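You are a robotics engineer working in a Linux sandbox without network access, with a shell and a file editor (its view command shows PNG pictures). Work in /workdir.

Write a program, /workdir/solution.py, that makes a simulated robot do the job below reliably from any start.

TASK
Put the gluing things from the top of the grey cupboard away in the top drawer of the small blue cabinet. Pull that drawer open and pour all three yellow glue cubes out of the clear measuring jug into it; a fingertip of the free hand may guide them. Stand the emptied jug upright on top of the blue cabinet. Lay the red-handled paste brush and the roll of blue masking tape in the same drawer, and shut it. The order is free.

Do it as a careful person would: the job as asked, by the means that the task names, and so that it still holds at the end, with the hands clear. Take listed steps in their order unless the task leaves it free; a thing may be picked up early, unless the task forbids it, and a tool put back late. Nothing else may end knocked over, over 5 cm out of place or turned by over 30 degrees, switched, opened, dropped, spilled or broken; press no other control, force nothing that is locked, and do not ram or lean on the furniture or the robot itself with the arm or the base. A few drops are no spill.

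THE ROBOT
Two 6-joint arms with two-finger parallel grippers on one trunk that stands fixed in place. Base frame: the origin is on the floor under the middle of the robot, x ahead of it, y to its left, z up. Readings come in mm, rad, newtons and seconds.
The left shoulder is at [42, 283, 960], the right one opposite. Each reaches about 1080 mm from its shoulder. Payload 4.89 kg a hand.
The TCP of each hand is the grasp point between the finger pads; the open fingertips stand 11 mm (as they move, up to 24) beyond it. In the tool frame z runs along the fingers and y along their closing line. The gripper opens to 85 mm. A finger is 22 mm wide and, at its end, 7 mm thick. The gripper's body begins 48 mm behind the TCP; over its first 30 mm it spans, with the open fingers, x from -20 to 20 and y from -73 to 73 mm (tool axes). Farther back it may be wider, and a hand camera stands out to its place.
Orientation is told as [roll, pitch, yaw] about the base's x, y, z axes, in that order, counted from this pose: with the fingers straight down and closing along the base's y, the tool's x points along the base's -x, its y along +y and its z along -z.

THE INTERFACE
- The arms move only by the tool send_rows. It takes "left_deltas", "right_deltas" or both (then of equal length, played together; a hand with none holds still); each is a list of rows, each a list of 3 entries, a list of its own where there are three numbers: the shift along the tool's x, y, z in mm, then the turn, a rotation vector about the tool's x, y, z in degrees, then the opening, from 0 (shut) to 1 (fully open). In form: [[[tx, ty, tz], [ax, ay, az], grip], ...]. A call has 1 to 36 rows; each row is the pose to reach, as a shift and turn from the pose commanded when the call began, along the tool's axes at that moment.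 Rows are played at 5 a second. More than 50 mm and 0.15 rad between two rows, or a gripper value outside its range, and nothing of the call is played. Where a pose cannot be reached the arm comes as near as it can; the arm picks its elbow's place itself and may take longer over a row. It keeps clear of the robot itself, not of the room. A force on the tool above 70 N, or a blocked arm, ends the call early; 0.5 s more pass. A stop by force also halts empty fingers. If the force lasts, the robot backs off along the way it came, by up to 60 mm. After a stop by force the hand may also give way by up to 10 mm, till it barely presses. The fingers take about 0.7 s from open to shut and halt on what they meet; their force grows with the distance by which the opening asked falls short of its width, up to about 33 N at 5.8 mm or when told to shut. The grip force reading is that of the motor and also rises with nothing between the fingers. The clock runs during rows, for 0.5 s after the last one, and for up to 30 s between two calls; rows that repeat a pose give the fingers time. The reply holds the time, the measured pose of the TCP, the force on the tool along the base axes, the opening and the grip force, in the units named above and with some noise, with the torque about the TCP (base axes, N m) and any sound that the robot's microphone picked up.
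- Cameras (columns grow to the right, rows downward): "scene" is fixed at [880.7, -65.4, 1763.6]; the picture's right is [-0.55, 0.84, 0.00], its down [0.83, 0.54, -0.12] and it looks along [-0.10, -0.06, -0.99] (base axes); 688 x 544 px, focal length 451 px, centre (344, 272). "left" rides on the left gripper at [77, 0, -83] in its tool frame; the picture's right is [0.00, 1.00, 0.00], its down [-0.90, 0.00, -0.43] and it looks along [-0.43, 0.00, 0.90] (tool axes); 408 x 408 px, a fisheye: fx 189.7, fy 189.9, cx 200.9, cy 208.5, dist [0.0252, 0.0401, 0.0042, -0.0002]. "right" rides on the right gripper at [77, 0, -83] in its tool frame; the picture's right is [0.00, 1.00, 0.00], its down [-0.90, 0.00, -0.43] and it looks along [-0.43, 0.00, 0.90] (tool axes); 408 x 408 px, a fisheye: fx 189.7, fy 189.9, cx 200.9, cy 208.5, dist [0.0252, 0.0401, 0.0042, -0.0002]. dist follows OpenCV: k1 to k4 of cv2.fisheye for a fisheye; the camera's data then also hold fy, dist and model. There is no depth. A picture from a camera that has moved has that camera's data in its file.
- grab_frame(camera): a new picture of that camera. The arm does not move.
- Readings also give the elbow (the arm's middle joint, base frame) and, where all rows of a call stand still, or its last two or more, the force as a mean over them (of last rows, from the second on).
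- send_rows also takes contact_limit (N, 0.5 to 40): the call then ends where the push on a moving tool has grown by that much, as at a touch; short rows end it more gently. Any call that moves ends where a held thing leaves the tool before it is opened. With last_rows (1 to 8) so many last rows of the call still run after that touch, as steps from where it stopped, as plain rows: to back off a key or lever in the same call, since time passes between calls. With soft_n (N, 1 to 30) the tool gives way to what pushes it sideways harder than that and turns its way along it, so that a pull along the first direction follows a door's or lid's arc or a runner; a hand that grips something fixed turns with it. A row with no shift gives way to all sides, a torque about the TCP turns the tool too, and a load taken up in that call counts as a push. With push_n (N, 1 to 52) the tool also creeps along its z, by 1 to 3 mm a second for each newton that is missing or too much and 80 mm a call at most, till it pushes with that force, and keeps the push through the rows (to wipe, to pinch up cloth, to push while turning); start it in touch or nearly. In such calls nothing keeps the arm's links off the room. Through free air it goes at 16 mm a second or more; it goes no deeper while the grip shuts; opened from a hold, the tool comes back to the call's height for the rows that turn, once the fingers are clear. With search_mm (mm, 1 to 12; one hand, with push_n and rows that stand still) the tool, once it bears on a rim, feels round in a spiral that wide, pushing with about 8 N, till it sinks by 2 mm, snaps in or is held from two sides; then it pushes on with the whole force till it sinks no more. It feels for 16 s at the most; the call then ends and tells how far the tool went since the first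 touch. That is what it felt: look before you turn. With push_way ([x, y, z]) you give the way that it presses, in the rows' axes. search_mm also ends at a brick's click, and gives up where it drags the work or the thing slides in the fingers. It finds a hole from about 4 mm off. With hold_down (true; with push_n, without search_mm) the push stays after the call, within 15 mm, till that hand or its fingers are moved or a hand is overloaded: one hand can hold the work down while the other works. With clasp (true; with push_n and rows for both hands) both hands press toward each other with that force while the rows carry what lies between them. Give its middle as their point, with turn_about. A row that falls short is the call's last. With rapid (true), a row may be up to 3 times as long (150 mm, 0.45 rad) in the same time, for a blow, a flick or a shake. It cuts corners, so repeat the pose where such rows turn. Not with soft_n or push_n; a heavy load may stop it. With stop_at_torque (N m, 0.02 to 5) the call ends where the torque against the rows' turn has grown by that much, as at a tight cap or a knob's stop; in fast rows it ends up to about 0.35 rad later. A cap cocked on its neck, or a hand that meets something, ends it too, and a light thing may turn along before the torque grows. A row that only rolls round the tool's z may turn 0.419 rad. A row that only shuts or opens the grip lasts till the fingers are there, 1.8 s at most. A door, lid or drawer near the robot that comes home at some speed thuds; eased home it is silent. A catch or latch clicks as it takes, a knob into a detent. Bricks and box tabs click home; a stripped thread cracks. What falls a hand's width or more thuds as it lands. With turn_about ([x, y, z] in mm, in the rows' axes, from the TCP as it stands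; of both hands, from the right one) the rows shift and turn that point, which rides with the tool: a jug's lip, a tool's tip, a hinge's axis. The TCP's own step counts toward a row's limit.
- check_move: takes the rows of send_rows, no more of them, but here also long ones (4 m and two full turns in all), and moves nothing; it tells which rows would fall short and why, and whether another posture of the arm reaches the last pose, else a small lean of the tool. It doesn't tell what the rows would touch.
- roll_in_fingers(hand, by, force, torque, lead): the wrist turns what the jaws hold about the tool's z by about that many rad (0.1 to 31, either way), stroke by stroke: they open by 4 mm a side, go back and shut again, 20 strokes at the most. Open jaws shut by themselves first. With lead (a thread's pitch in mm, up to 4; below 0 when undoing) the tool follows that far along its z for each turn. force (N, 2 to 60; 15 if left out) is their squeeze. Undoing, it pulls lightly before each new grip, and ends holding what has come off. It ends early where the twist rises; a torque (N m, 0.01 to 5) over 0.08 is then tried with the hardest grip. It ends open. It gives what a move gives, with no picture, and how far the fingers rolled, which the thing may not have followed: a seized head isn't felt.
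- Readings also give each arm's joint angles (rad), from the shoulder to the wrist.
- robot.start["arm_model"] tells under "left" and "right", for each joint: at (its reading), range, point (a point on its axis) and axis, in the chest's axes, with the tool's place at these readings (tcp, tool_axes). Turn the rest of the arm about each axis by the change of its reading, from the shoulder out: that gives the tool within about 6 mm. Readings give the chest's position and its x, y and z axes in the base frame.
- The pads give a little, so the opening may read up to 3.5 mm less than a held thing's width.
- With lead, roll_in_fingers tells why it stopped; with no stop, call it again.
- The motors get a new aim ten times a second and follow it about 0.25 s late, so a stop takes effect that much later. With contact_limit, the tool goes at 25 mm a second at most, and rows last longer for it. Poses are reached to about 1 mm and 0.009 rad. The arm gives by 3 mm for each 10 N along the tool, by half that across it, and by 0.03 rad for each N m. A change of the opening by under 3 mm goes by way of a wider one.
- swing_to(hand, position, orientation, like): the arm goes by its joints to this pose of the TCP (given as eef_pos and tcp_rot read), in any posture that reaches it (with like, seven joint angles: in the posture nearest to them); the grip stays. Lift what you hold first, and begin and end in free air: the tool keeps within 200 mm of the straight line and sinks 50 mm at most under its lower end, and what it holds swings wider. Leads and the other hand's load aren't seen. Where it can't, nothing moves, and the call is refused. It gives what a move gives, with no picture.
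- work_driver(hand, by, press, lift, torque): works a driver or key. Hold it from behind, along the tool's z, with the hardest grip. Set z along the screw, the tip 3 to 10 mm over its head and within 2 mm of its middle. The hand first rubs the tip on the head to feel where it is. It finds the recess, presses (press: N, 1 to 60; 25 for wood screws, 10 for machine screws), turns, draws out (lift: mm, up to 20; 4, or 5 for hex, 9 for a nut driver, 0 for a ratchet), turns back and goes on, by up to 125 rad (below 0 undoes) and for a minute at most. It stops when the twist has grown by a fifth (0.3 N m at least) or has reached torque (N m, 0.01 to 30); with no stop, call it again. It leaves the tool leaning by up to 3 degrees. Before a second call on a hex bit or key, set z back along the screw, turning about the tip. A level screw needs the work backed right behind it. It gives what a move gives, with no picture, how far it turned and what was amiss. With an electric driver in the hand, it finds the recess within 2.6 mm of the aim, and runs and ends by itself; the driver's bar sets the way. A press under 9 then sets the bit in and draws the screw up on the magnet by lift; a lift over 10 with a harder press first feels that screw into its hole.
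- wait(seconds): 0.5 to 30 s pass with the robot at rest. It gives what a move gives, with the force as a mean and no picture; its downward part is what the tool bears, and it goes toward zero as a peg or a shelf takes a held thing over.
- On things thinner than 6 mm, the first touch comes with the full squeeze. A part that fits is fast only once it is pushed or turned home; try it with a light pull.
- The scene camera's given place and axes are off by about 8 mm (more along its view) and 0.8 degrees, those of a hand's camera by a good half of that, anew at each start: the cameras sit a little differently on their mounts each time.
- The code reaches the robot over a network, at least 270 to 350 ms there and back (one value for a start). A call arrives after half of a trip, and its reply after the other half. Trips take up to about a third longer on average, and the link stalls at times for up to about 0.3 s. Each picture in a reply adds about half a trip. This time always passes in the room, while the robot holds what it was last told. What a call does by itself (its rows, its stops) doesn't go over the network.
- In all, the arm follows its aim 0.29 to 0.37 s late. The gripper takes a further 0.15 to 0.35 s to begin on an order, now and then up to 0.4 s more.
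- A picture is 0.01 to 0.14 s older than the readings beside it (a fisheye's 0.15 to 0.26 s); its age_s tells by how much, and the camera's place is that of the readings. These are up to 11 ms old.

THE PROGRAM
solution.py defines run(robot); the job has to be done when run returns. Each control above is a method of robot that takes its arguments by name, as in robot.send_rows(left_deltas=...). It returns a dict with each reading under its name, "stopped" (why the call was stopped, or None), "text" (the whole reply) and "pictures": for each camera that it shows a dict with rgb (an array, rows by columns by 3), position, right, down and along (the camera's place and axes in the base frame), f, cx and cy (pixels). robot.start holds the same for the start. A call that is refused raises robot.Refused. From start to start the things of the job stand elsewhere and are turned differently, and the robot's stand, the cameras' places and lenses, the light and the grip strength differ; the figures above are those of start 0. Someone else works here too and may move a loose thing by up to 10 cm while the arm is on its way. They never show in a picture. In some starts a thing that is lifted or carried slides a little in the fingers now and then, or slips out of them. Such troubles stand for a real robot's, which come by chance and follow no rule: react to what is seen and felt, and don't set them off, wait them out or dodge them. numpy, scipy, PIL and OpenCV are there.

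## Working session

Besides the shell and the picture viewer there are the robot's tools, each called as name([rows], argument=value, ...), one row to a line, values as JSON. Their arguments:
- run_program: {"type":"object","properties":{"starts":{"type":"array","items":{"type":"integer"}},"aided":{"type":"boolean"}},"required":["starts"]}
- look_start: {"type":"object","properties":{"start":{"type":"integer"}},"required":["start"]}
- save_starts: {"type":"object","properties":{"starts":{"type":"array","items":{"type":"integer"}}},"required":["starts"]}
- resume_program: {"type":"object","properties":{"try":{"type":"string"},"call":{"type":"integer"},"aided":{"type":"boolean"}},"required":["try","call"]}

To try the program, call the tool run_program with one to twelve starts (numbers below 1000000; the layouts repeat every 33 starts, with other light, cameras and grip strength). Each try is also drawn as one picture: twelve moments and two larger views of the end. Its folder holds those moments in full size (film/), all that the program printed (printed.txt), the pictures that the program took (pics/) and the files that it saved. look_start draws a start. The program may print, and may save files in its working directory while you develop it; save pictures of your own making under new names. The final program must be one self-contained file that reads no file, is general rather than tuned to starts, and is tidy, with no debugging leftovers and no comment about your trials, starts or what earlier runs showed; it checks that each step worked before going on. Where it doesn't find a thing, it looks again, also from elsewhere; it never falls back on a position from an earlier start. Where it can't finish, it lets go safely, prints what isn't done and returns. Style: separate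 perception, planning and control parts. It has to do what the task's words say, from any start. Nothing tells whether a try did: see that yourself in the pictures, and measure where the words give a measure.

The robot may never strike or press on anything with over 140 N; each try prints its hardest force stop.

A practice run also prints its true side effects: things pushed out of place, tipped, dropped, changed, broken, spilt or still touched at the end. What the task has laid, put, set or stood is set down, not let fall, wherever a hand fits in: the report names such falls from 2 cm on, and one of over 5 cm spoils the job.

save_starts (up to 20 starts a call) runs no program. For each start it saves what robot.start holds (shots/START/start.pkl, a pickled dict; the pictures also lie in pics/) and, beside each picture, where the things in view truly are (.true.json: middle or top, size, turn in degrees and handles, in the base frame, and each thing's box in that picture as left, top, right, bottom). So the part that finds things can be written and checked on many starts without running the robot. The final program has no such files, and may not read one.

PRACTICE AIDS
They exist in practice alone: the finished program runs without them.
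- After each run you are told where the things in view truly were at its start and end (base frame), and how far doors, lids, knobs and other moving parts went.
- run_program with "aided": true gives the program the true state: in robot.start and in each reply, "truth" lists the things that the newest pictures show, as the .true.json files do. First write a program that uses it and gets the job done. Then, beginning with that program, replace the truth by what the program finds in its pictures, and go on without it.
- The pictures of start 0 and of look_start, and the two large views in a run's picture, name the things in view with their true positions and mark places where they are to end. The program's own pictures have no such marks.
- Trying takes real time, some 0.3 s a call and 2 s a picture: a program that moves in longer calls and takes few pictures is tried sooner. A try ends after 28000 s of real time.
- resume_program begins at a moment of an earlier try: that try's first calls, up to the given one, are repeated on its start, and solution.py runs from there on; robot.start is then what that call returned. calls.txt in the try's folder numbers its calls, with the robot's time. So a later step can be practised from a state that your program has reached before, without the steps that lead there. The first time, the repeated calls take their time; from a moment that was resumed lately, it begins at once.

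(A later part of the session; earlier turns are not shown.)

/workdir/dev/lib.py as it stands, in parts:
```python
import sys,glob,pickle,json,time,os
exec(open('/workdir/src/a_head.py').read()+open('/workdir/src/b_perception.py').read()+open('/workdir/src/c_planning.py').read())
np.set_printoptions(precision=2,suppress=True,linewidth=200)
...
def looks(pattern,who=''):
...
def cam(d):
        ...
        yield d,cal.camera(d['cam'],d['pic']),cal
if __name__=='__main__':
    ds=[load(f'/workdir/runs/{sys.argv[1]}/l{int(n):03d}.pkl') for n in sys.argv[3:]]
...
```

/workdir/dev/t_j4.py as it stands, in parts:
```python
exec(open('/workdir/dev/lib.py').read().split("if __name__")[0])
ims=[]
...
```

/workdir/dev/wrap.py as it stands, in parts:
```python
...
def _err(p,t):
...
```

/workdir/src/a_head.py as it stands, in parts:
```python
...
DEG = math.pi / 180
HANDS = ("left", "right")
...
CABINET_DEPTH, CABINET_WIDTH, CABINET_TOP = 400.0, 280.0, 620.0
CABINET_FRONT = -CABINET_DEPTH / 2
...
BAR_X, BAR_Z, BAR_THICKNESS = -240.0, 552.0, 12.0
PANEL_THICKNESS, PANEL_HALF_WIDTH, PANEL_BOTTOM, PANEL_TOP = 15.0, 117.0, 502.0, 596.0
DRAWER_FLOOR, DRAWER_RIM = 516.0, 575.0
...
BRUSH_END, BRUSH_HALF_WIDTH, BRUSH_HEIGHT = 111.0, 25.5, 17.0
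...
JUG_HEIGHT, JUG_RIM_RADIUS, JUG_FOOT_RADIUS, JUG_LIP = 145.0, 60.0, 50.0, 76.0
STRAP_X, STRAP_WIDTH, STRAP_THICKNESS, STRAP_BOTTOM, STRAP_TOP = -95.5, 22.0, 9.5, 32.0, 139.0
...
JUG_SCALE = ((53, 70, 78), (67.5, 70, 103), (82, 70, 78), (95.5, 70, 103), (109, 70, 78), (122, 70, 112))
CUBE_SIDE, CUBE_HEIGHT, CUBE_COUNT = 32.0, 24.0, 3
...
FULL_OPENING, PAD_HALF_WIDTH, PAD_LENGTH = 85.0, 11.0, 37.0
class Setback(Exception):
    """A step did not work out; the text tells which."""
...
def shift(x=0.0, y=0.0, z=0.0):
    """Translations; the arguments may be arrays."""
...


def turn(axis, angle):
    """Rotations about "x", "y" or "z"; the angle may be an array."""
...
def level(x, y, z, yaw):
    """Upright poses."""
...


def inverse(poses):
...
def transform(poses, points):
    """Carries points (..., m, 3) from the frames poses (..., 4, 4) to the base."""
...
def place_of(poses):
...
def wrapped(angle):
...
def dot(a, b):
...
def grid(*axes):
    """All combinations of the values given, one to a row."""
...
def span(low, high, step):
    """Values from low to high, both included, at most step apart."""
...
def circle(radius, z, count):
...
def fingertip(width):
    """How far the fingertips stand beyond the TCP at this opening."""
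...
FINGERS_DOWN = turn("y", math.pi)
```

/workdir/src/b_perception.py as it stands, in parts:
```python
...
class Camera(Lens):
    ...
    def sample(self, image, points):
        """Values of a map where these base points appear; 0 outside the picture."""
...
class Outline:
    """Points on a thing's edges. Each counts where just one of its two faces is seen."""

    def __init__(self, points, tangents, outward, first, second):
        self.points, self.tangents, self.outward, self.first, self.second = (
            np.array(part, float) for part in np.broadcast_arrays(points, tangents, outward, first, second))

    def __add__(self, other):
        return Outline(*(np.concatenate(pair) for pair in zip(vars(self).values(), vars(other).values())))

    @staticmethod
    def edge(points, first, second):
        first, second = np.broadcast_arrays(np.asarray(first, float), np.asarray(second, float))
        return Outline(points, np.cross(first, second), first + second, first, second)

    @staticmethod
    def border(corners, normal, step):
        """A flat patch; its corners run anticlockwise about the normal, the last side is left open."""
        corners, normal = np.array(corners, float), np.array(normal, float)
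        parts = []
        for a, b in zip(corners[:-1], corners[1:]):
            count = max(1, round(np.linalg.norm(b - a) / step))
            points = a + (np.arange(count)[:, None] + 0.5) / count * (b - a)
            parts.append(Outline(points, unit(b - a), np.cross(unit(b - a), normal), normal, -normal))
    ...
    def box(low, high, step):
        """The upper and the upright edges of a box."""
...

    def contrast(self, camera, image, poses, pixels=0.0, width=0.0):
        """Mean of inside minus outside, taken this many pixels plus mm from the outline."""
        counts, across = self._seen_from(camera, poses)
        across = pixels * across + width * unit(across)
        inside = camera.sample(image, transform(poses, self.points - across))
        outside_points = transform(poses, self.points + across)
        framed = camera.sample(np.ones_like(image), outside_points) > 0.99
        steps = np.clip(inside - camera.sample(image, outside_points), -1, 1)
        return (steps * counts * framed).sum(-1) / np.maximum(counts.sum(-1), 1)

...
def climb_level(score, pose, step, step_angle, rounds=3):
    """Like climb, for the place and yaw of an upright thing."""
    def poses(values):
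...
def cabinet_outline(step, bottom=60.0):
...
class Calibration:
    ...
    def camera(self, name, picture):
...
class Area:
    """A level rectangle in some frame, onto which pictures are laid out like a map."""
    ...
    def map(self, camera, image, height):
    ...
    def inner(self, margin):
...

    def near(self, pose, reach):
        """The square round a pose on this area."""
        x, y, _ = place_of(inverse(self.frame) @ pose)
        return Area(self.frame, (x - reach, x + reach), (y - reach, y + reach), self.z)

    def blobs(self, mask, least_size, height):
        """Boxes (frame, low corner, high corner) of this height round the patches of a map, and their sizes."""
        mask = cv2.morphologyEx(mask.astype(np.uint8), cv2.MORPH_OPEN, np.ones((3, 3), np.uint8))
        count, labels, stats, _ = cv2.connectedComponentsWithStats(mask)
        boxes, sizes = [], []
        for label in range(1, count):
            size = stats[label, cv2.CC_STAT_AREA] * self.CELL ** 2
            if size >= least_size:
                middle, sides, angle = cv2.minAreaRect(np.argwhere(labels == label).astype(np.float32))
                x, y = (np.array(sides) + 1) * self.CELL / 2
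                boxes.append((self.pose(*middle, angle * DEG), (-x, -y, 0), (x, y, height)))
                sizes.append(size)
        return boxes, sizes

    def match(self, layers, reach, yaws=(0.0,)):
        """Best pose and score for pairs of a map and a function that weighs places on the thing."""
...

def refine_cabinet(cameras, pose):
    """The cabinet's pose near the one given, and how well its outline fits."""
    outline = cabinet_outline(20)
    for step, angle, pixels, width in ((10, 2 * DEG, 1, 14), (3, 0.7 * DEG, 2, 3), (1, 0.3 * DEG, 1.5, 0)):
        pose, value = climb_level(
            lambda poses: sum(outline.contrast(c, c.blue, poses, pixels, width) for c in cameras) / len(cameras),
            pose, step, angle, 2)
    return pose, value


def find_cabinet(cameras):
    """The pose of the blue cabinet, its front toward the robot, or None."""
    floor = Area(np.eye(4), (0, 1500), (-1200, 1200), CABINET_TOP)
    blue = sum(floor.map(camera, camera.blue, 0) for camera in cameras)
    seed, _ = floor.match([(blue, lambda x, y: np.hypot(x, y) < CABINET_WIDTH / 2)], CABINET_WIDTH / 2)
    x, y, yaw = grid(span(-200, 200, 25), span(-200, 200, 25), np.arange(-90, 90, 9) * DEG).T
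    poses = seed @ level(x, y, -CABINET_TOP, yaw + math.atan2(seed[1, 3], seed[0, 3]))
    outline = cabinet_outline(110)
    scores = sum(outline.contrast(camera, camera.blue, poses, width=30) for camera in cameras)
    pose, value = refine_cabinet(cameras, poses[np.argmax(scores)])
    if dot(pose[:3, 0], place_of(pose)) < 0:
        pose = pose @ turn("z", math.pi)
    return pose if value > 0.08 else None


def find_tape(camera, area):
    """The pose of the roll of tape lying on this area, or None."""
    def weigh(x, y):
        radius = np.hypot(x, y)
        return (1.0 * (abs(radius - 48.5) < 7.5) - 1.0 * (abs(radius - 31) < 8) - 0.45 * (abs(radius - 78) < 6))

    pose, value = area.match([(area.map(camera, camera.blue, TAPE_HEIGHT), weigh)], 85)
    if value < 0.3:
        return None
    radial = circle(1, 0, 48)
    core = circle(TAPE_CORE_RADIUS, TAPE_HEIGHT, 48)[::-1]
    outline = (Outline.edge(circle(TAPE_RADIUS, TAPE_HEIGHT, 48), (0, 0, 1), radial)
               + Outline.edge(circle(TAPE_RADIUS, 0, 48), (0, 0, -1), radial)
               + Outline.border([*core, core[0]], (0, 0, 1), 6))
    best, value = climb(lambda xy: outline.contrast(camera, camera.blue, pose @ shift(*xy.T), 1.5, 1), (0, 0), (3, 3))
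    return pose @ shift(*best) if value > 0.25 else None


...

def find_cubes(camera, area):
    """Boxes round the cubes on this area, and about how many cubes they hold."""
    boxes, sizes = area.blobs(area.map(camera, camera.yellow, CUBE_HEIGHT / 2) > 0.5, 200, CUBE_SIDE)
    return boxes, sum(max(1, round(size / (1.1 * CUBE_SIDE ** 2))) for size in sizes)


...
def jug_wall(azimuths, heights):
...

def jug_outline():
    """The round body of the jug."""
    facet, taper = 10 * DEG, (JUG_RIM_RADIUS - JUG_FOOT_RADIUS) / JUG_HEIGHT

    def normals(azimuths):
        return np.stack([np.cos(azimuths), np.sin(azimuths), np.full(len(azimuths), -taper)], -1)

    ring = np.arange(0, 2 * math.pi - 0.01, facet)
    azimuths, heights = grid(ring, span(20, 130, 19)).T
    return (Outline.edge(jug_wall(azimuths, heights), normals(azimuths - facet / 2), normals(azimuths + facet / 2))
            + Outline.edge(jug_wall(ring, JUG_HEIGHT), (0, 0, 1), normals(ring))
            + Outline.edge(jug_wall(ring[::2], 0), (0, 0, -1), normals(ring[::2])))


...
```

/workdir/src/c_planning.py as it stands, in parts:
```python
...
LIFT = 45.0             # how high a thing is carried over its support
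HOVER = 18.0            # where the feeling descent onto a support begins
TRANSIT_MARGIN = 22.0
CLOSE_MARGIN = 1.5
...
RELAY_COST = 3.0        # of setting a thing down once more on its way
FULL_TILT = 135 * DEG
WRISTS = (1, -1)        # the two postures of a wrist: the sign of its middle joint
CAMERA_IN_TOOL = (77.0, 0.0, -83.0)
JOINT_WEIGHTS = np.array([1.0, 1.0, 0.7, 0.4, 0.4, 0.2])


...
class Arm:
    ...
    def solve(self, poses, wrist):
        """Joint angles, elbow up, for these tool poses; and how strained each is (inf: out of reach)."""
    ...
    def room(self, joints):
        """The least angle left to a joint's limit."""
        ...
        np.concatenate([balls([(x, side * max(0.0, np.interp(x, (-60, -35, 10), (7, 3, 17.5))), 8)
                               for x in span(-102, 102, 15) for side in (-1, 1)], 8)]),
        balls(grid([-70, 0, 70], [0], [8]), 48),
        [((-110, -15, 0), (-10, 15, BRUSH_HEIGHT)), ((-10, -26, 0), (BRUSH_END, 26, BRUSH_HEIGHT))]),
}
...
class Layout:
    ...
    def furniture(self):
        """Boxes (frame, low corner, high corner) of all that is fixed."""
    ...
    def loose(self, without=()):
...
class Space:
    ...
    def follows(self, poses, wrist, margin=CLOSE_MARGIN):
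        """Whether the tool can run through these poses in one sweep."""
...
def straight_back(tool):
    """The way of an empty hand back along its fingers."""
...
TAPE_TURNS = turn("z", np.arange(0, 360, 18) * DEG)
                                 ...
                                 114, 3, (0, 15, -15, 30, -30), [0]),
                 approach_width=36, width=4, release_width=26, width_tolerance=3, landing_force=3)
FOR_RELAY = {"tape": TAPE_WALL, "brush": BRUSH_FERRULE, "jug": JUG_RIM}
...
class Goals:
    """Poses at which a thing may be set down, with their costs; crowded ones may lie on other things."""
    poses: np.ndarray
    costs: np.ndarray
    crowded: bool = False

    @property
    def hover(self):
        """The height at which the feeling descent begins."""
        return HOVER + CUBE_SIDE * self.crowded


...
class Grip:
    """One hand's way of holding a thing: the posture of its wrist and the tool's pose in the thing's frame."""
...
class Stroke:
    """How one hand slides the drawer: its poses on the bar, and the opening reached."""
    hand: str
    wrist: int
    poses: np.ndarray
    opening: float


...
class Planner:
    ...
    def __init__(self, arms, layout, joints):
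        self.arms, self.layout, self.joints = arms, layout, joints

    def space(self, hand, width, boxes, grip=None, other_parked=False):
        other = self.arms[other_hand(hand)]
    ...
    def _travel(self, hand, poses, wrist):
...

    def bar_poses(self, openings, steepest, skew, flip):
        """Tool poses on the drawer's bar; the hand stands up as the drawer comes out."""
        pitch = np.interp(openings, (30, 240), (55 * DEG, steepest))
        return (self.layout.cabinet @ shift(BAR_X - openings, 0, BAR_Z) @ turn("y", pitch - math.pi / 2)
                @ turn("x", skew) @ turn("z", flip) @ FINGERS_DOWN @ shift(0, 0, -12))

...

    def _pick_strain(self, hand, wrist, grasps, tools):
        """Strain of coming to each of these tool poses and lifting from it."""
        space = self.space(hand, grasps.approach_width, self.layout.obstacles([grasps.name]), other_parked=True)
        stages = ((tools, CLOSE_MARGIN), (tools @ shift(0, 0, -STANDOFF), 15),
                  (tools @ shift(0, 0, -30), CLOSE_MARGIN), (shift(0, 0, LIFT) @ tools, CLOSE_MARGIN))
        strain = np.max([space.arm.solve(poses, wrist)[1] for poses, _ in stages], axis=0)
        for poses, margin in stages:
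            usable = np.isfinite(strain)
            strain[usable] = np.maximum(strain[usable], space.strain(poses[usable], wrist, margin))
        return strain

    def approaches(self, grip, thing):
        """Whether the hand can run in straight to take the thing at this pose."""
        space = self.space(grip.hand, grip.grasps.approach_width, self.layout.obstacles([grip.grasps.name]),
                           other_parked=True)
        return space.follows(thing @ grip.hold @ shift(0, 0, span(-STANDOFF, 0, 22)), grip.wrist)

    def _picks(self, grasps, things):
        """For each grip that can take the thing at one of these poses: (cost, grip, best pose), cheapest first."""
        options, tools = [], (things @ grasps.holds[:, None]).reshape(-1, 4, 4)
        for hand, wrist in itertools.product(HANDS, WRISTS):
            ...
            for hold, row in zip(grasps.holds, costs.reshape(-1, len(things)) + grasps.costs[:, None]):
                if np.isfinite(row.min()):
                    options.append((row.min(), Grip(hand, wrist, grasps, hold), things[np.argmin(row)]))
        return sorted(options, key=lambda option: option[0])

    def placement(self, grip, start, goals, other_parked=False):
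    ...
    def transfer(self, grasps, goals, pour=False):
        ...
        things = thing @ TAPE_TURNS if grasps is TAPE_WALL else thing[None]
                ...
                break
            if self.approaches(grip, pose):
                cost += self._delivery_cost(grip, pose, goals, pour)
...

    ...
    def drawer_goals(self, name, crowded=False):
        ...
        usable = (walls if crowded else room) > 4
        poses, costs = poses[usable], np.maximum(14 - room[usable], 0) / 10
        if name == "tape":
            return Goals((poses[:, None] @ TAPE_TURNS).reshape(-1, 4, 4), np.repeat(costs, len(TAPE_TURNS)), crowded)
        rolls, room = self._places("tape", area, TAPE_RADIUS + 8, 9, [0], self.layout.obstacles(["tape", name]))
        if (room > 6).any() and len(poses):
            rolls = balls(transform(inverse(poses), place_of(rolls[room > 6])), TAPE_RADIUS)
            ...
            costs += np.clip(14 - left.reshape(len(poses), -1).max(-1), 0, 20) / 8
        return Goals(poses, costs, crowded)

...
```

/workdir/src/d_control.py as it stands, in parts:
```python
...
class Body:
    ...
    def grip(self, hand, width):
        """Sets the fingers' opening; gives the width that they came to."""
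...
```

```bash
cd /workdir; python3 - <<'E'
p='src/b_perception.py'; s=open(p).read()
s=s.replace('''    def contrast(self, camera, image, poses, pixels=0.0, width=0.0):
        """Mean of inside minus outside, taken this many pixels plus mm from the outline."""''','''    def contrast(self, camera, image, poses, pixels=0.0, width=0.0, foreign=np.inf):
        """Mean of inside minus outside, taken this many pixels plus mm from the outline.

        Steps of more than foreign belong to other things and do not count.
        """''')
s=s.replace('''        steps = np.clip(inside - camera.sample(image, outside_points), -1, 1)
        return (steps * counts * framed).sum(-1) / np.maximum(counts.sum(-1), 1)''','''        steps = inside - camera.sample(image, outside_points)
        steps = np.clip(steps, -1, 1) * (np.abs(steps) < foreign)
        return (steps * counts * framed).sum(-1) / np.maximum(counts.sum(-1), 1)''')
a=s.index('def jug_outline():')
s=s[:a]+'''def jug_outlines():
    """The round body of the jug, and its handle."""
    facet, taper = 10 * DEG, (JUG_RIM_RADIUS - JUG_FOOT_RADIUS) / JUG_HEIGHT

    def normals(azimuths):
        return np.stack([np.cos(azimuths), np.sin(azimuths), np.full(len(azimuths), -taper)], -1)

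    ring = np.arange(0, 2 * math.pi - 0.01, facet)
    azimuths, heights = grid(ring, span(20, 130, 19)).T
    body = (Outline.edge(jug_wall(azimuths, heights), normals(azimuths - facet / 2), normals(azimuths + facet / 2))
            + Outline.edge(jug_wall(ring, JUG_HEIGHT), (0, 0, 1), normals(ring))
            + Outline.edge(jug_wall(ring[::2], 0), (0, 0, -1), normals(ring[::2])))
    x, y = STRAP_THICKNESS / 2, STRAP_WIDTH / 2
    handle = (Outline.box((STRAP_X - x, -y, STRAP_BOTTOM), (STRAP_X + x, y, STRAP_TOP - 15), 11)
              + Outline.box((STRAP_X + 8, -y, STRAP_TOP - 2 * x), (-JUG_RIM_RADIUS - 3, y, STRAP_TOP), 11))
    return body, handle


JUG_BODY, JUG_HANDLE = jug_outlines()
JUG_MARKS = np.concatenate([grid(span(first, last, 4) * DEG, [height]) for height, first, last in JUG_SCALE])


def jug_place_evidence(camera, poses, width):
    """How clearly the jug's round body, and cubes in its foot, show at these poses."""
    inside, outside = (camera.sample(camera.yellow, transform(poses, ring)).mean(-1)
                       for ring in (circle(30, CUBE_HEIGHT + 4, 18), circle(56, CUBE_HEIGHT - 6, 18)))
    return JUG_BODY.contrast(camera, camera.tint, poses, 1.5, width, FOREIGN) + np.maximum(inside - 1.5 * outside, 0)


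def jug_turn_evidence(camera, poses):
    """How clearly the jug's handle and its red scale show at these poses."""
    below, on, above = (camera.sample(camera.tint, transform(poses, jug_wall(JUG_MARKS[:, 0], JUG_MARKS[:, 1] + rise)))
                        for rise in (-7, 0, 7))
    scale = np.clip(np.minimum(below, above) - on, -0.5, 1.5).mean(-1)
    return scale + JUG_HANDLE.contrast(camera, camera.tint, poses, 2, 1, FOREIGN / 2)


FOREIGN = 7


def jug_places(cameras, area):
    """The three likeliest places for the jug on an area, and the best one's evidence."""
    xy = grid(span(*area.xs, 7), span(*area.ys, 7))
    scores = np.mean([jug_place_evidence(camera, area.frame @ shift(*xy.T, area.z), 4) for camera in cameras], axis=0)
    places, best = [], scores.max()
    for _ in range(3):
        peak = xy[np.argmax(scores)]
        places.append(area.frame @ shift(*peak, area.z))
        scores[np.linalg.norm(xy - peak, axis=1) < 20] = -np.inf
    return places, best


def find_jug(camera, area):
    """About where the jug stands on this area, or None. A far picture does not tell how it is turned."""
    places, evidence = jug_places([camera], area.inner(30))
    return places[0] if evidence > 0.65 else None


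def fit_jug(cameras, seeds, yaws):
    """The jug's best pose near the seeds, turned by about one of the yaws; and how its yaw stands out."""
    def evidence(poses):
        return sum(jug_place_evidence(camera, poses, 1) + jug_turn_evidence(camera, poses) for camera in cameras)

    places = (np.array(seeds)[:, None] @ shift(*grid(span(-9, 9, 3), span(-9, 9, 3)).T)).reshape(-1, 4, 4)
    scores = sum(jug_place_evidence(camera, places, 1) for camera in cameras)
    scores = np.array([scores + sum(jug_turn_evidence(camera, places @ turn("z", yaw)) for camera in cameras)
                       for yaw in yaws])
    row, column = np.unravel_index(np.argmax(scores), scores.shape)
    pose, value = climb_level(evidence, places[column] @ turn("z", yaws[row]), 1.2, 1.5 * DEG, 2)
    return pose, value / len(cameras), value - scores[np.abs(wrapped(yaws - yaws[row])) > 20 * DEG].max(initial=0)


FINDERS = {"jug": find_jug, "brush": find_brush, "tape": find_tape}
'''
open(p,'w').write(s)
E
cat > dev/t_j5.py <<'E'
exec(open('/workdir/dev/lib.py').read().split("if __name__")[0])
FOREIGN=float(os.environ.get('F',7))
for d in looks(sys.argv[1],sys.argv[2]):
    if 'jug' not in d['T'] or d['cam']=='scene': continue
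    c=cam(d); J=d['T']['jug']; v=place_of(inverse(J)@shift(*c.position))
    if np.linalg.norm(v)>float(sys.argv[3]): continue
    t=time.time(); A=Area(J@level(2,-3,0,0.03),(-115,115),(-115,115),0); seeds,val=jug_places([c],A)
    pose,value,lead=fit_jug([c],seeds+[A.frame],np.arange(0,360,4)*DEG)
    xy=grid(span(-120,120,7),span(-120,120,7)); xy=xy[np.linalg.norm(xy,axis=1)>40]
    print(d['f'][14:-4].ljust(17),d['who'][5:16].ljust(11),str(v.round()).ljust(20),f'rough {val:.2f}/{jug_place_evidence(c,J@shift(*xy.T),4).max():.2f}',_err(seeds[0],J).ljust(20),'fit',_err(pose,J).ljust(20),f'{value:.2f} lead {lead:.2f}  {time.time()-t:.1f}s')
E
python3 dev/t_j5.py '0[01][08]_*' track 380 > dev/o1.txt & python3 dev/t_j5.py '0[01][08]_*' survey_c 560 > dev/o2.txt; wait; cat dev/o1.txt dev/o2.txt
```

```text
008_start0/l052   _track<_tak [-102.  177.  222.]  rough 1.30/0.46 (-1.6,0.4,1.7)       fit (-2.8,-0.1,-0.7)     2.99 lead 1.25  2.8s
008_start0/l054   _track<_tak [-99. 127. 209.]     rough 1.13/0.52 (-1.4,-6.6,1.7)      fit (1.4,-0.5,1.7)       2.15 lead 0.79  2.6s
010_start1/l036   _track<_tak [-101.  202.  191.]  rough 1.31/0.65 (5.4,0.6,1.7)        fit (-1.1,1.6,1.1)       3.25 lead 1.18  2.5s
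010_start1/l038   _track<_tak [-100.  147.  189.]  rough 1.02/0.60 (12.8,-13.1,1.7)     fit (-2.1,1.3,1.1)       2.60 lead 1.08  2.7s
010_start15/l030  _track<_tak [-95. 215. 108.]     rough 1.31/0.70 (-1.6,0.4,1.7)       fit (0.1,-1.1,-1.4)      3.52 lead 1.34  2.5s
010_start15/l032  _track<_tak [-94. 163.  87.]     rough 1.03/0.62 (-1.6,0.4,1.7)       fit (0.6,-0.9,-0.2)      3.33 lead 1.15  2.7s
010_start2/l037   _track<_tak [-97. 173. 218.]     rough 1.23/0.55 (5.4,0.6,1.7)        fit (0.3,1.2,1.4)        3.08 lead 1.28  2.4s
010_start2/l039   _track<_tak [-103.  123.  207.]  rough 1.26/0.39 (5.4,0.6,1.7)        fit (-0.4,1.7,1.1)       2.58 lead 0.93  2.6s
010_start3/l034   _track<_tak [-97. 188. 224.]     rough 1.30/0.57 (-1.8,7.3,1.7)       fit (1.4,1.0,-0.4)       3.05 lead 1.27  2.8s
010_start3/l036   _track<_tak [-96. 132. 213.]     rough 1.09/0.59 (12.6,-6.2,1.7)      fit (0.7,1.2,-0.7)       2.30 lead 0.94  2.7s
010_start4/l036   _track<_tak [-93. 198. 191.]     rough 1.35/0.82 (5.4,0.6,1.7)        fit (1.5,-0.7,-1.3)      3.46 lead 1.39  2.6s
010_start4/l038   _track<_tak [-95. 143. 189.]     rough 1.01/0.67 (12.8,-13.1,1.7)     fit (1.4,0.5,1.1)        2.81 lead 1.14  2.7s
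010_start9/l029   _track<_tak [-95. -22. 316.]     rough 1.19/0.47 (-1.6,0.4,1.7)       fit (-0.3,0.4,0.2)       1.95 lead 0.47  2.8s
010_start9/l031   _track<_tak [-95. -22. 258.]     rough 0.81/0.37 (-1.6,0.4,1.7)       fit (-0.3,0.4,0.2)       1.90 lead 0.89  2.6s
010_start9/l048   _track<_tak [-100. -183.  193.]  rough 1.47/0.69 (-1.8,7.3,1.7)       fit (-2.9,3.3,-2.5)      3.36 lead 1.03  2.7s
010_start9/l050   _track<_tak [-102. -124.  188.]  rough 1.20/0.52 (-1.8,7.3,1.7)       fit (-1.7,2.5,0.2)       3.08 lead 1.39  2.7s
008_start0/l046   survey_cupb [-264.   42.  420.]  rough 1.40/0.58 (-1.4,-6.6,1.7)      fit (-1.5,-3.6,-0.8)     1.68 lead 0.24  2.7s
008_start0/l074   survey_cabi [ 59. 107. 422.]     rough 0.74/0.28 (5.4,0.6,1.7)        fit (-4.7,-2.4,-1.4)     1.13 lead 0.10  2.6s
010_start1/l030   survey_cupb [-325.   10.  423.]  rough 0.78/0.46 (-8.6,0.2,1.7)       fit (-3.2,1.7,-3.8)      1.23 lead 0.22  2.5s
010_start1/l059   survey_cabi [-20. 151. 426.]     rough 0.97/0.27 (-1.6,0.4,1.7)       fit (1.1,2.5,-0.8)       1.37 lead 0.30  2.6s
010_start15/l023  survey_cupb [-293.   21.  408.]  rough 1.04/0.42 (-1.4,-6.6,1.7)      fit (-5.1,-1.8,-113.7)   1.27 lead 0.07  2.6s
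010_start15/l046  survey_cabi [-74. 121. 419.]     rough 0.95/0.35 (-1.6,0.4,1.7)       fit (-2.1,2.3,4.5)       1.48 lead 0.42  2.7s
010_start2/l031   survey_cupb [-231.    8.  409.]  rough 1.39/0.49 (5.4,0.6,1.7)        fit (4.5,-3.3,-6.9)      1.59 lead 0.16  2.7s
010_start2/l061   survey_cabi [ 61.  79. 422.]     rough 0.99/0.28 (-1.6,0.4,1.7)       fit (-2.0,-0.4,0.8)      1.48 lead 0.22  2.8s
010_start3/l028   survey_cupb [-256.   62.  426.]  rough 1.31/0.54 (5.6,-6.4,1.7)       fit (1.0,-2.1,0.8)       1.68 lead 0.37  2.6s
010_start3/l058   survey_cabi [ 67. 112. 428.]     rough 0.85/0.41 (5.4,0.6,1.7)        fit (3.0,-1.3,-1.4)      1.28 lead 0.17  2.5s
010_start4/l030   survey_cupb [-253.   55.  419.]  rough 1.32/0.55 (-1.6,0.4,1.7)       fit (0.3,-2.0,0.2)       1.68 lead 0.36  2.8s
010_start4/l061   survey_cabi [-12. 145. 419.]     rough 0.95/0.40 (5.4,0.6,1.7)        fit (-2.9,0.8,0.2)       1.68 lead 0.65  2.3s
010_start9/l026   survey_cupb [-316.   11.  406.]  rough 0.98/0.52 (5.6,-6.4,1.7)       fit (0.9,-1.9,-5.7)      1.44 lead 0.26  2.6s
010_start9/l042   survey_cupb [299.  10. 404.]     rough 0.90/0.53 (-8.6,0.2,1.7)       fit (-3.6,1.0,0.7)       1.83 lead 0.59  2.4s
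010_start9/l066   survey_cabi [ -71. -117.  405.]  rough 0.92/0.43 (-1.6,0.4,1.7)       fit (-2.8,2.1,-2.5)      2.04 lead 0.84  2.3s
```

```bash
cd /workdir; python3 - <<'E'
p='src/b_perception.py'; s=open(p).read()
s=s.replace("1.5, width, FOREIGN)","1.5, width, 7)").replace("2, 1, FOREIGN / 2)","2, 1, 3.5)").replace("FOREIGN = 7\n\n\n","")
s=s.replace('''    return JUG_BODY.contrast(camera, camera.tint, poses, 1.5, width, 7) + np.maximum(inside - 1.5 * outside, 0)''',
'''    cubes = np.maximum(inside - 1.5 * outside, 0)
    return cubes + JUG_BODY.contrast(camera, camera.tint, poses, 1.5, width, foreign=7)''').replace("poses, 2, 1, 3.5)","poses, 2, 1, foreign=3.5)")
a=s.index('def fit_jug')
s=s[:a]+'''def fit_jug(cameras, guess, yaws):
    """The jug's pose from close pictures, about the guess and turned from it by about one of the yaws; or None."""
    def by_place(poses):
        return sum(jug_place_evidence(camera, poses, 1) for camera in cameras)

    def by_turn(poses):
        return sum(jug_turn_evidence(camera, poses) for camera in cameras)

    seeds = np.array([guess, *jug_places(cameras, Area.about(guess))[0]])
    places = (seeds[:, None] @ shift(*grid(span(-9, 9, 3), span(-9, 9, 3)).T)).reshape(-1, 4, 4)
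    scores = by_place(places) + np.array([by_turn(places @ turn("z", yaw)) for yaw in yaws])
    row, column = np.unravel_index(np.argmax(scores), scores.shape)
    pose, value = climb_level(lambda poses: by_place(poses) + by_turn(poses),
                              places[column] @ turn("z", yaws[row]), 1.2, 1.5 * DEG, 2)
    rival = scores[np.abs(wrapped(yaws - yaws[row])) > 25 * DEG].max(initial=0)
    return pose if value > 1.3 * len(cameras) and value > rival + 0.55 else None


def find_again(name, camera, last):
    """A thing's pose in a close picture, about where it was last seen; or None."""
    if name == "jug":
        return fit_jug([camera], last, span(-12, 12, 3) * DEG)
    return FINDERS[name](camera, Area.about(last))


FINDERS = {"jug": find_jug, "brush": find_brush, "tape": find_tape}
'''
a=s.index('    def near(self, pose, reach):'); b=s.index('    def blobs(')
s=s[:a]+'''    @staticmethod
    def about(pose, reach=150):
        """The square round an upright thing."""
        return Area(pose, (-reach, reach), (-reach, reach), 0)

'''+s[b:]
s=s.replace("\n\n\n\ndef find_cubes","\n\n\ndef find_cubes")
a=s.index('def refine_cabinet'); b=s.index('def find_tape')
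s=s[:a]+'''def find_cabinet(cameras):
    """The pose of the blue cabinet, its front toward the robot, or None."""
    def fit(outline, pixels, width):
        return lambda poses: np.mean([outline.contrast(c, c.blue, poses, pixels, width) for c in cameras], axis=0)

    floor = Area(np.eye(4), (0, 1500), (-1200, 1200), CABINET_TOP)
    blue = sum(floor.map(camera, camera.blue, 0) for camera in cameras)
    seed, _ = floor.match([(blue, lambda x, y: np.hypot(x, y) < CABINET_WIDTH / 2)], CABINET_WIDTH / 2)
    x, y, yaw = grid(span(-200, 200, 25), span(-200, 200, 25), np.arange(-90, 90, 9) * DEG).T
    poses = seed @ level(x, y, -CABINET_TOP, yaw + math.atan2(seed[1, 3], seed[0, 3]))
    pose = poses[np.argmax(fit(cabinet_outline(110), 0, 30)(poses))]
    for step, angle, pixels, width in ((10, 2 * DEG, 1, 14), (3, 0.7 * DEG, 2, 3)):
        pose, value = climb_level(fit(cabinet_outline(20), pixels, width), pose, step, angle, 2)
    if dot(pose[:3, 0], place_of(pose)) < 0:
        pose = pose @ turn("z", math.pi)
    return pose if value > 0.08 else None


'''+s[b:]
open(p,'w').write(s)

p='src/c_planning.py'; s=open(p).read()
s=s.replace("HOVER = 18.0            # where the feeling descent onto a support begins\n","HOVER = 25.0            # where the feeling descent onto an open support begins\n")
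s=s.replace('''    """Poses at which a thing may be set down, with their costs; crowded ones may lie on other things."""
    poses: np.ndarray
    costs: np.ndarray
    crowded: bool = False

    @property
    def hover(self):
        """The height at which the feeling descent begins."""
        return HOVER + CUBE_SIDE * self.crowded
''','''    """Poses at which a thing may be set down, with their costs; crowded ones may lie on other things."""
    poses: np.ndarray
    costs: np.ndarray
    hover: float = HOVER
    crowded: bool = False
''')
s=s.replace('''    """How one hand slides the drawer: its poses on the bar, and the opening reached."""
    hand: str
    wrist: int
    poses: np.ndarray
    opening: float
''','''    """How one hand slides the drawer: its poses on the way, and the drawer's opening at each."""
    hand: str
    wrist: int
    poses: np.ndarray
    openings: np.ndarray
''')
s=s.replace("        self.arms, self.layout, self.joints = arms, layout, joints\n","        self.arms, self.layout, self.joints = arms, layout, joints\n        self.failed_grips = []\n")
a=s.index('    def bar_poses('); b=s.index('    def _pick_strain')
s=s[:a]+'''    def _pulling_poses(self, openings, attitudes):
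        """Tool poses with the drawer's bar between the fingers."""
        return self.layout.cabinet @ shift(BAR_X - openings, 0, BAR_Z) @ attitudes @ shift(0, 0, -12)

    def _pushing_poses(self, openings, attitudes):
        """Tool poses with the shut fingertips on the drawer's front, over its bar."""
        tips = attitudes @ shift(0, 0, -fingertip(0))
        corners = transform(tips, grid([-PAD_HALF_WIDTH, PAD_HALF_WIDTH], [-7, 7], [fingertip(0)]))
        return self.layout.cabinet @ shift(CABINET_FRONT - openings - corners[..., 0].max(-1), 0, PANEL_TOP - 18) @ tips

    def _stroke(self, target, poses_at, rolls, width):
        """The best way to slide the drawer to this opening, or None. The hand stands up as the drawer comes out."""
        boxes = self.layout.furniture() + [box for box in self.layout.loose() if box[0][2, 3] > DRAWER_RIM]
        openings = span(self.layout.opening + RUN_UP * (target == 0), target, 12)
        options = []
        for steepest, skew, roll in grid((55, 68, 80, 90), (0, 15, -15, 30, -30), rolls):
            pitch = np.interp(openings, (30, 240), (55, steepest))
            poses = poses_at(openings, turn("y", (pitch - 90) * DEG) @ turn("x", skew * DEG)
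                             @ turn("z", roll * DEG) @ FINGERS_DOWN)
            for hand, wrist in itertools.product(HANDS, WRISTS):
                cost = (self.arms[hand].solve(poses, wrist)[1].max() + (steepest - 55) ** 2 / 600 + abs(skew) / 30
                        + 0.1 * self._travel(hand, poses[0], wrist))
                if np.isfinite(cost):
                    options.append((cost, Stroke(hand, wrist, poses, openings)))
        for _, stroke in sorted(options, key=lambda option: option[0]):
            poses = stroke.poses[openings > 8 * (target == 0) - 1]
            whole = np.concatenate([straight_back(poses[0])[::-1], poses, straight_back(poses[-1])])
            if self.space(stroke.hand, width, boxes, other_parked=True).follows(whole, stroke.wrist, 4):
                return stroke
        return None

    def pull(self):
        """The way to pull the drawer as far out as the arms can."""
        for target in OPENINGS:
            stroke = self._stroke(target, self._pulling_poses, (90, -90), BAR_APPROACH_WIDTH)
            if stroke:
                return stroke
        raise Setback("the drawer's bar cannot be reached")

    def push(self):
        """The way to push the drawer shut."""
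        stroke = self._stroke(0, self._pushing_poses, (0, 90, 180, -90), 0)
        if stroke is None:
            raise Setback("the drawer's front cannot be reached")
        return stroke

'''+s[b:]
s=s.replace('''FULL_TILT = 135 * DEG
''','''FULL_TILT = 135 * DEG
OPENINGS = (300, 280, 260, 240)     # to which the drawer may be pulled, best first
RUN_UP = 15.0           # before the drawer's front is pushed
BAR_APPROACH_WIDTH = 30.0
''')
s=s.replace('''                if np.isfinite(row.min()):
                    options.append((row.min(), Grip(hand, wrist, grasps, hold), things[np.argmin(row)]))''','''                if np.isfinite(row.min()):
                    failures = sum(grip.hand == hand and np.allclose(grip.hold, hold) for grip in self.failed_grips)
                    options.append((row.min() + 0.3 * failures ** 3, Grip(hand, wrist, grasps, hold),
                                    things[np.argmin(row)]))''')
s=s.replace("    def approaches(self, grip, thing):","    def _approaches(self, grip, thing):").replace("if self.approaches(grip, pose):","if self._approaches(grip, pose):")
s=s.replace('''        poses, costs = poses[usable], np.maximum(14 - room[usable], 0) / 10
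        if name == "tape":
            return Goals((poses[:, None] @ TAPE_TURNS).reshape(-1, 4, 4), np.repeat(costs, len(TAPE_TURNS)), crowded)''','''        poses, costs = poses[usable], np.maximum(14 - room[usable], 0) / 10
        hover = PANEL_TOP - DRAWER_FLOOR + HOVER
        if name == "tape":
            return Goals((poses[:, None] @ TAPE_TURNS).reshape(-1, 4, 4), np.repeat(costs, len(TAPE_TURNS)),
                         hover, crowded)''').replace("        return Goals(poses, costs, crowded)","        return Goals(poses, costs, hover, crowded)")
s=s.replace("((-110, -15, 0), (-10, 15, BRUSH_HEIGHT)), ((-10, -26, 0)","((-115, -15, 0), (-14, 15, BRUSH_HEIGHT)), ((-14, -26, 0)").replace("for x in span(-102, 102, 15)","for x in span(-107, 103, 15)")
s=s.replace("approach_width=36, width=4, release_width=26, width_tolerance=3, landing_force=3)","approach_width=36, width=4, release_width=26, width_tolerance=3.3, landing_force=3)")
open(p,'w').write(s)
E
grep -n "grip<_take\|move<_take" runs/010_start9/log.txt | head -8 | cut -c1-150; grep -h "STRAP_\|BRUSH_FERRULE_END" src/*.py | cut -c1-140 | head -20
```

```text
42:30 t112.8 r send 4 move<_take<_deliver [572, -732, 992] w 36.1 F [-0.2, 0.9, -0.9] T [0.01, 0.01, -0.01] 
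45:32 t115.0 r send 2 move<_take<_deliver [573, -731, 974] w 36.1 F [-0.5, -0.2, -0.2] T [-0.01, -0.02, 0.02] 
47:34 t119.5 r send 1 grip<_take<_deliver [573, -733, 941] w 5.6 F [-0.6, 1.1, 2.2] T [0.52, 0.21, -0.03] 
48:35 t121.4 r send 4 move<_take<_deliver [572, -734, 982] w 5.2 F [-0.7, 1.2, -2.4] T [-0.09, -0.01, -0.01] 
68:49 t166.4 r send 4 move<_take<_deliver [633, -641, 907] w 28.1 F [0.0, 0.5, -0.7] T [0.0, -0.03, 0.01] 
71:51 t168.6 r send 2 move<_take<_deliver [641, -656, 906] w 28.1 F [-0.1, -0.7, 0.2] T [0.0, -0.02, -0.02] 
73:53 t172.9 r send 1 grip<_take<_deliver [657, -687, 905] w 10.4 F [-0.3, 0.1, 0.0] T [-0.01, 0.04, 0.02] 
74:54 t174.8 r send 4 move<_take<_deliver [658, -688, 950] w 10.4 F [-0.5, -0.9, -2.6] T [0.16, -0.14, 0.01] 
STRAP_X, STRAP_WIDTH, STRAP_THICKNESS, STRAP_BOTTOM, STRAP_TOP = -95.5, 22.0, 9.5, 32.0, 139.0
    x, y = STRAP_THICKNESS / 2, STRAP_WIDTH / 2
    handle = (Outline.box((STRAP_X - x, -y, STRAP_BOTTOM), (STRAP_X + x, y, STRAP_TOP - 15), 11)
              + Outline.box((STRAP_X + 8, -y, STRAP_TOP - 2 * x), (-JUG_RIM_RADIUS - 3, y, STRAP_TOP), 11))
                        balls((0, 0, 86), 57), balls(grid([STRAP_X], [0], [42, 70, 130]), 12)]),
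    holds = (shift(STRAP_X, 0, 104) @ turn("y", -2 * DEG) @ turn("z", side * math.pi / 2)
JUG_STRAP = Grasps("jug", *strap_pinches(), approach_width=28, width=STRAP_THICKNESS, release_width=28,
        space = self.space(grip.hand, STRAP_THICKNESS, self.layout.obstacles(["jug"]), grip, other_parked)
```

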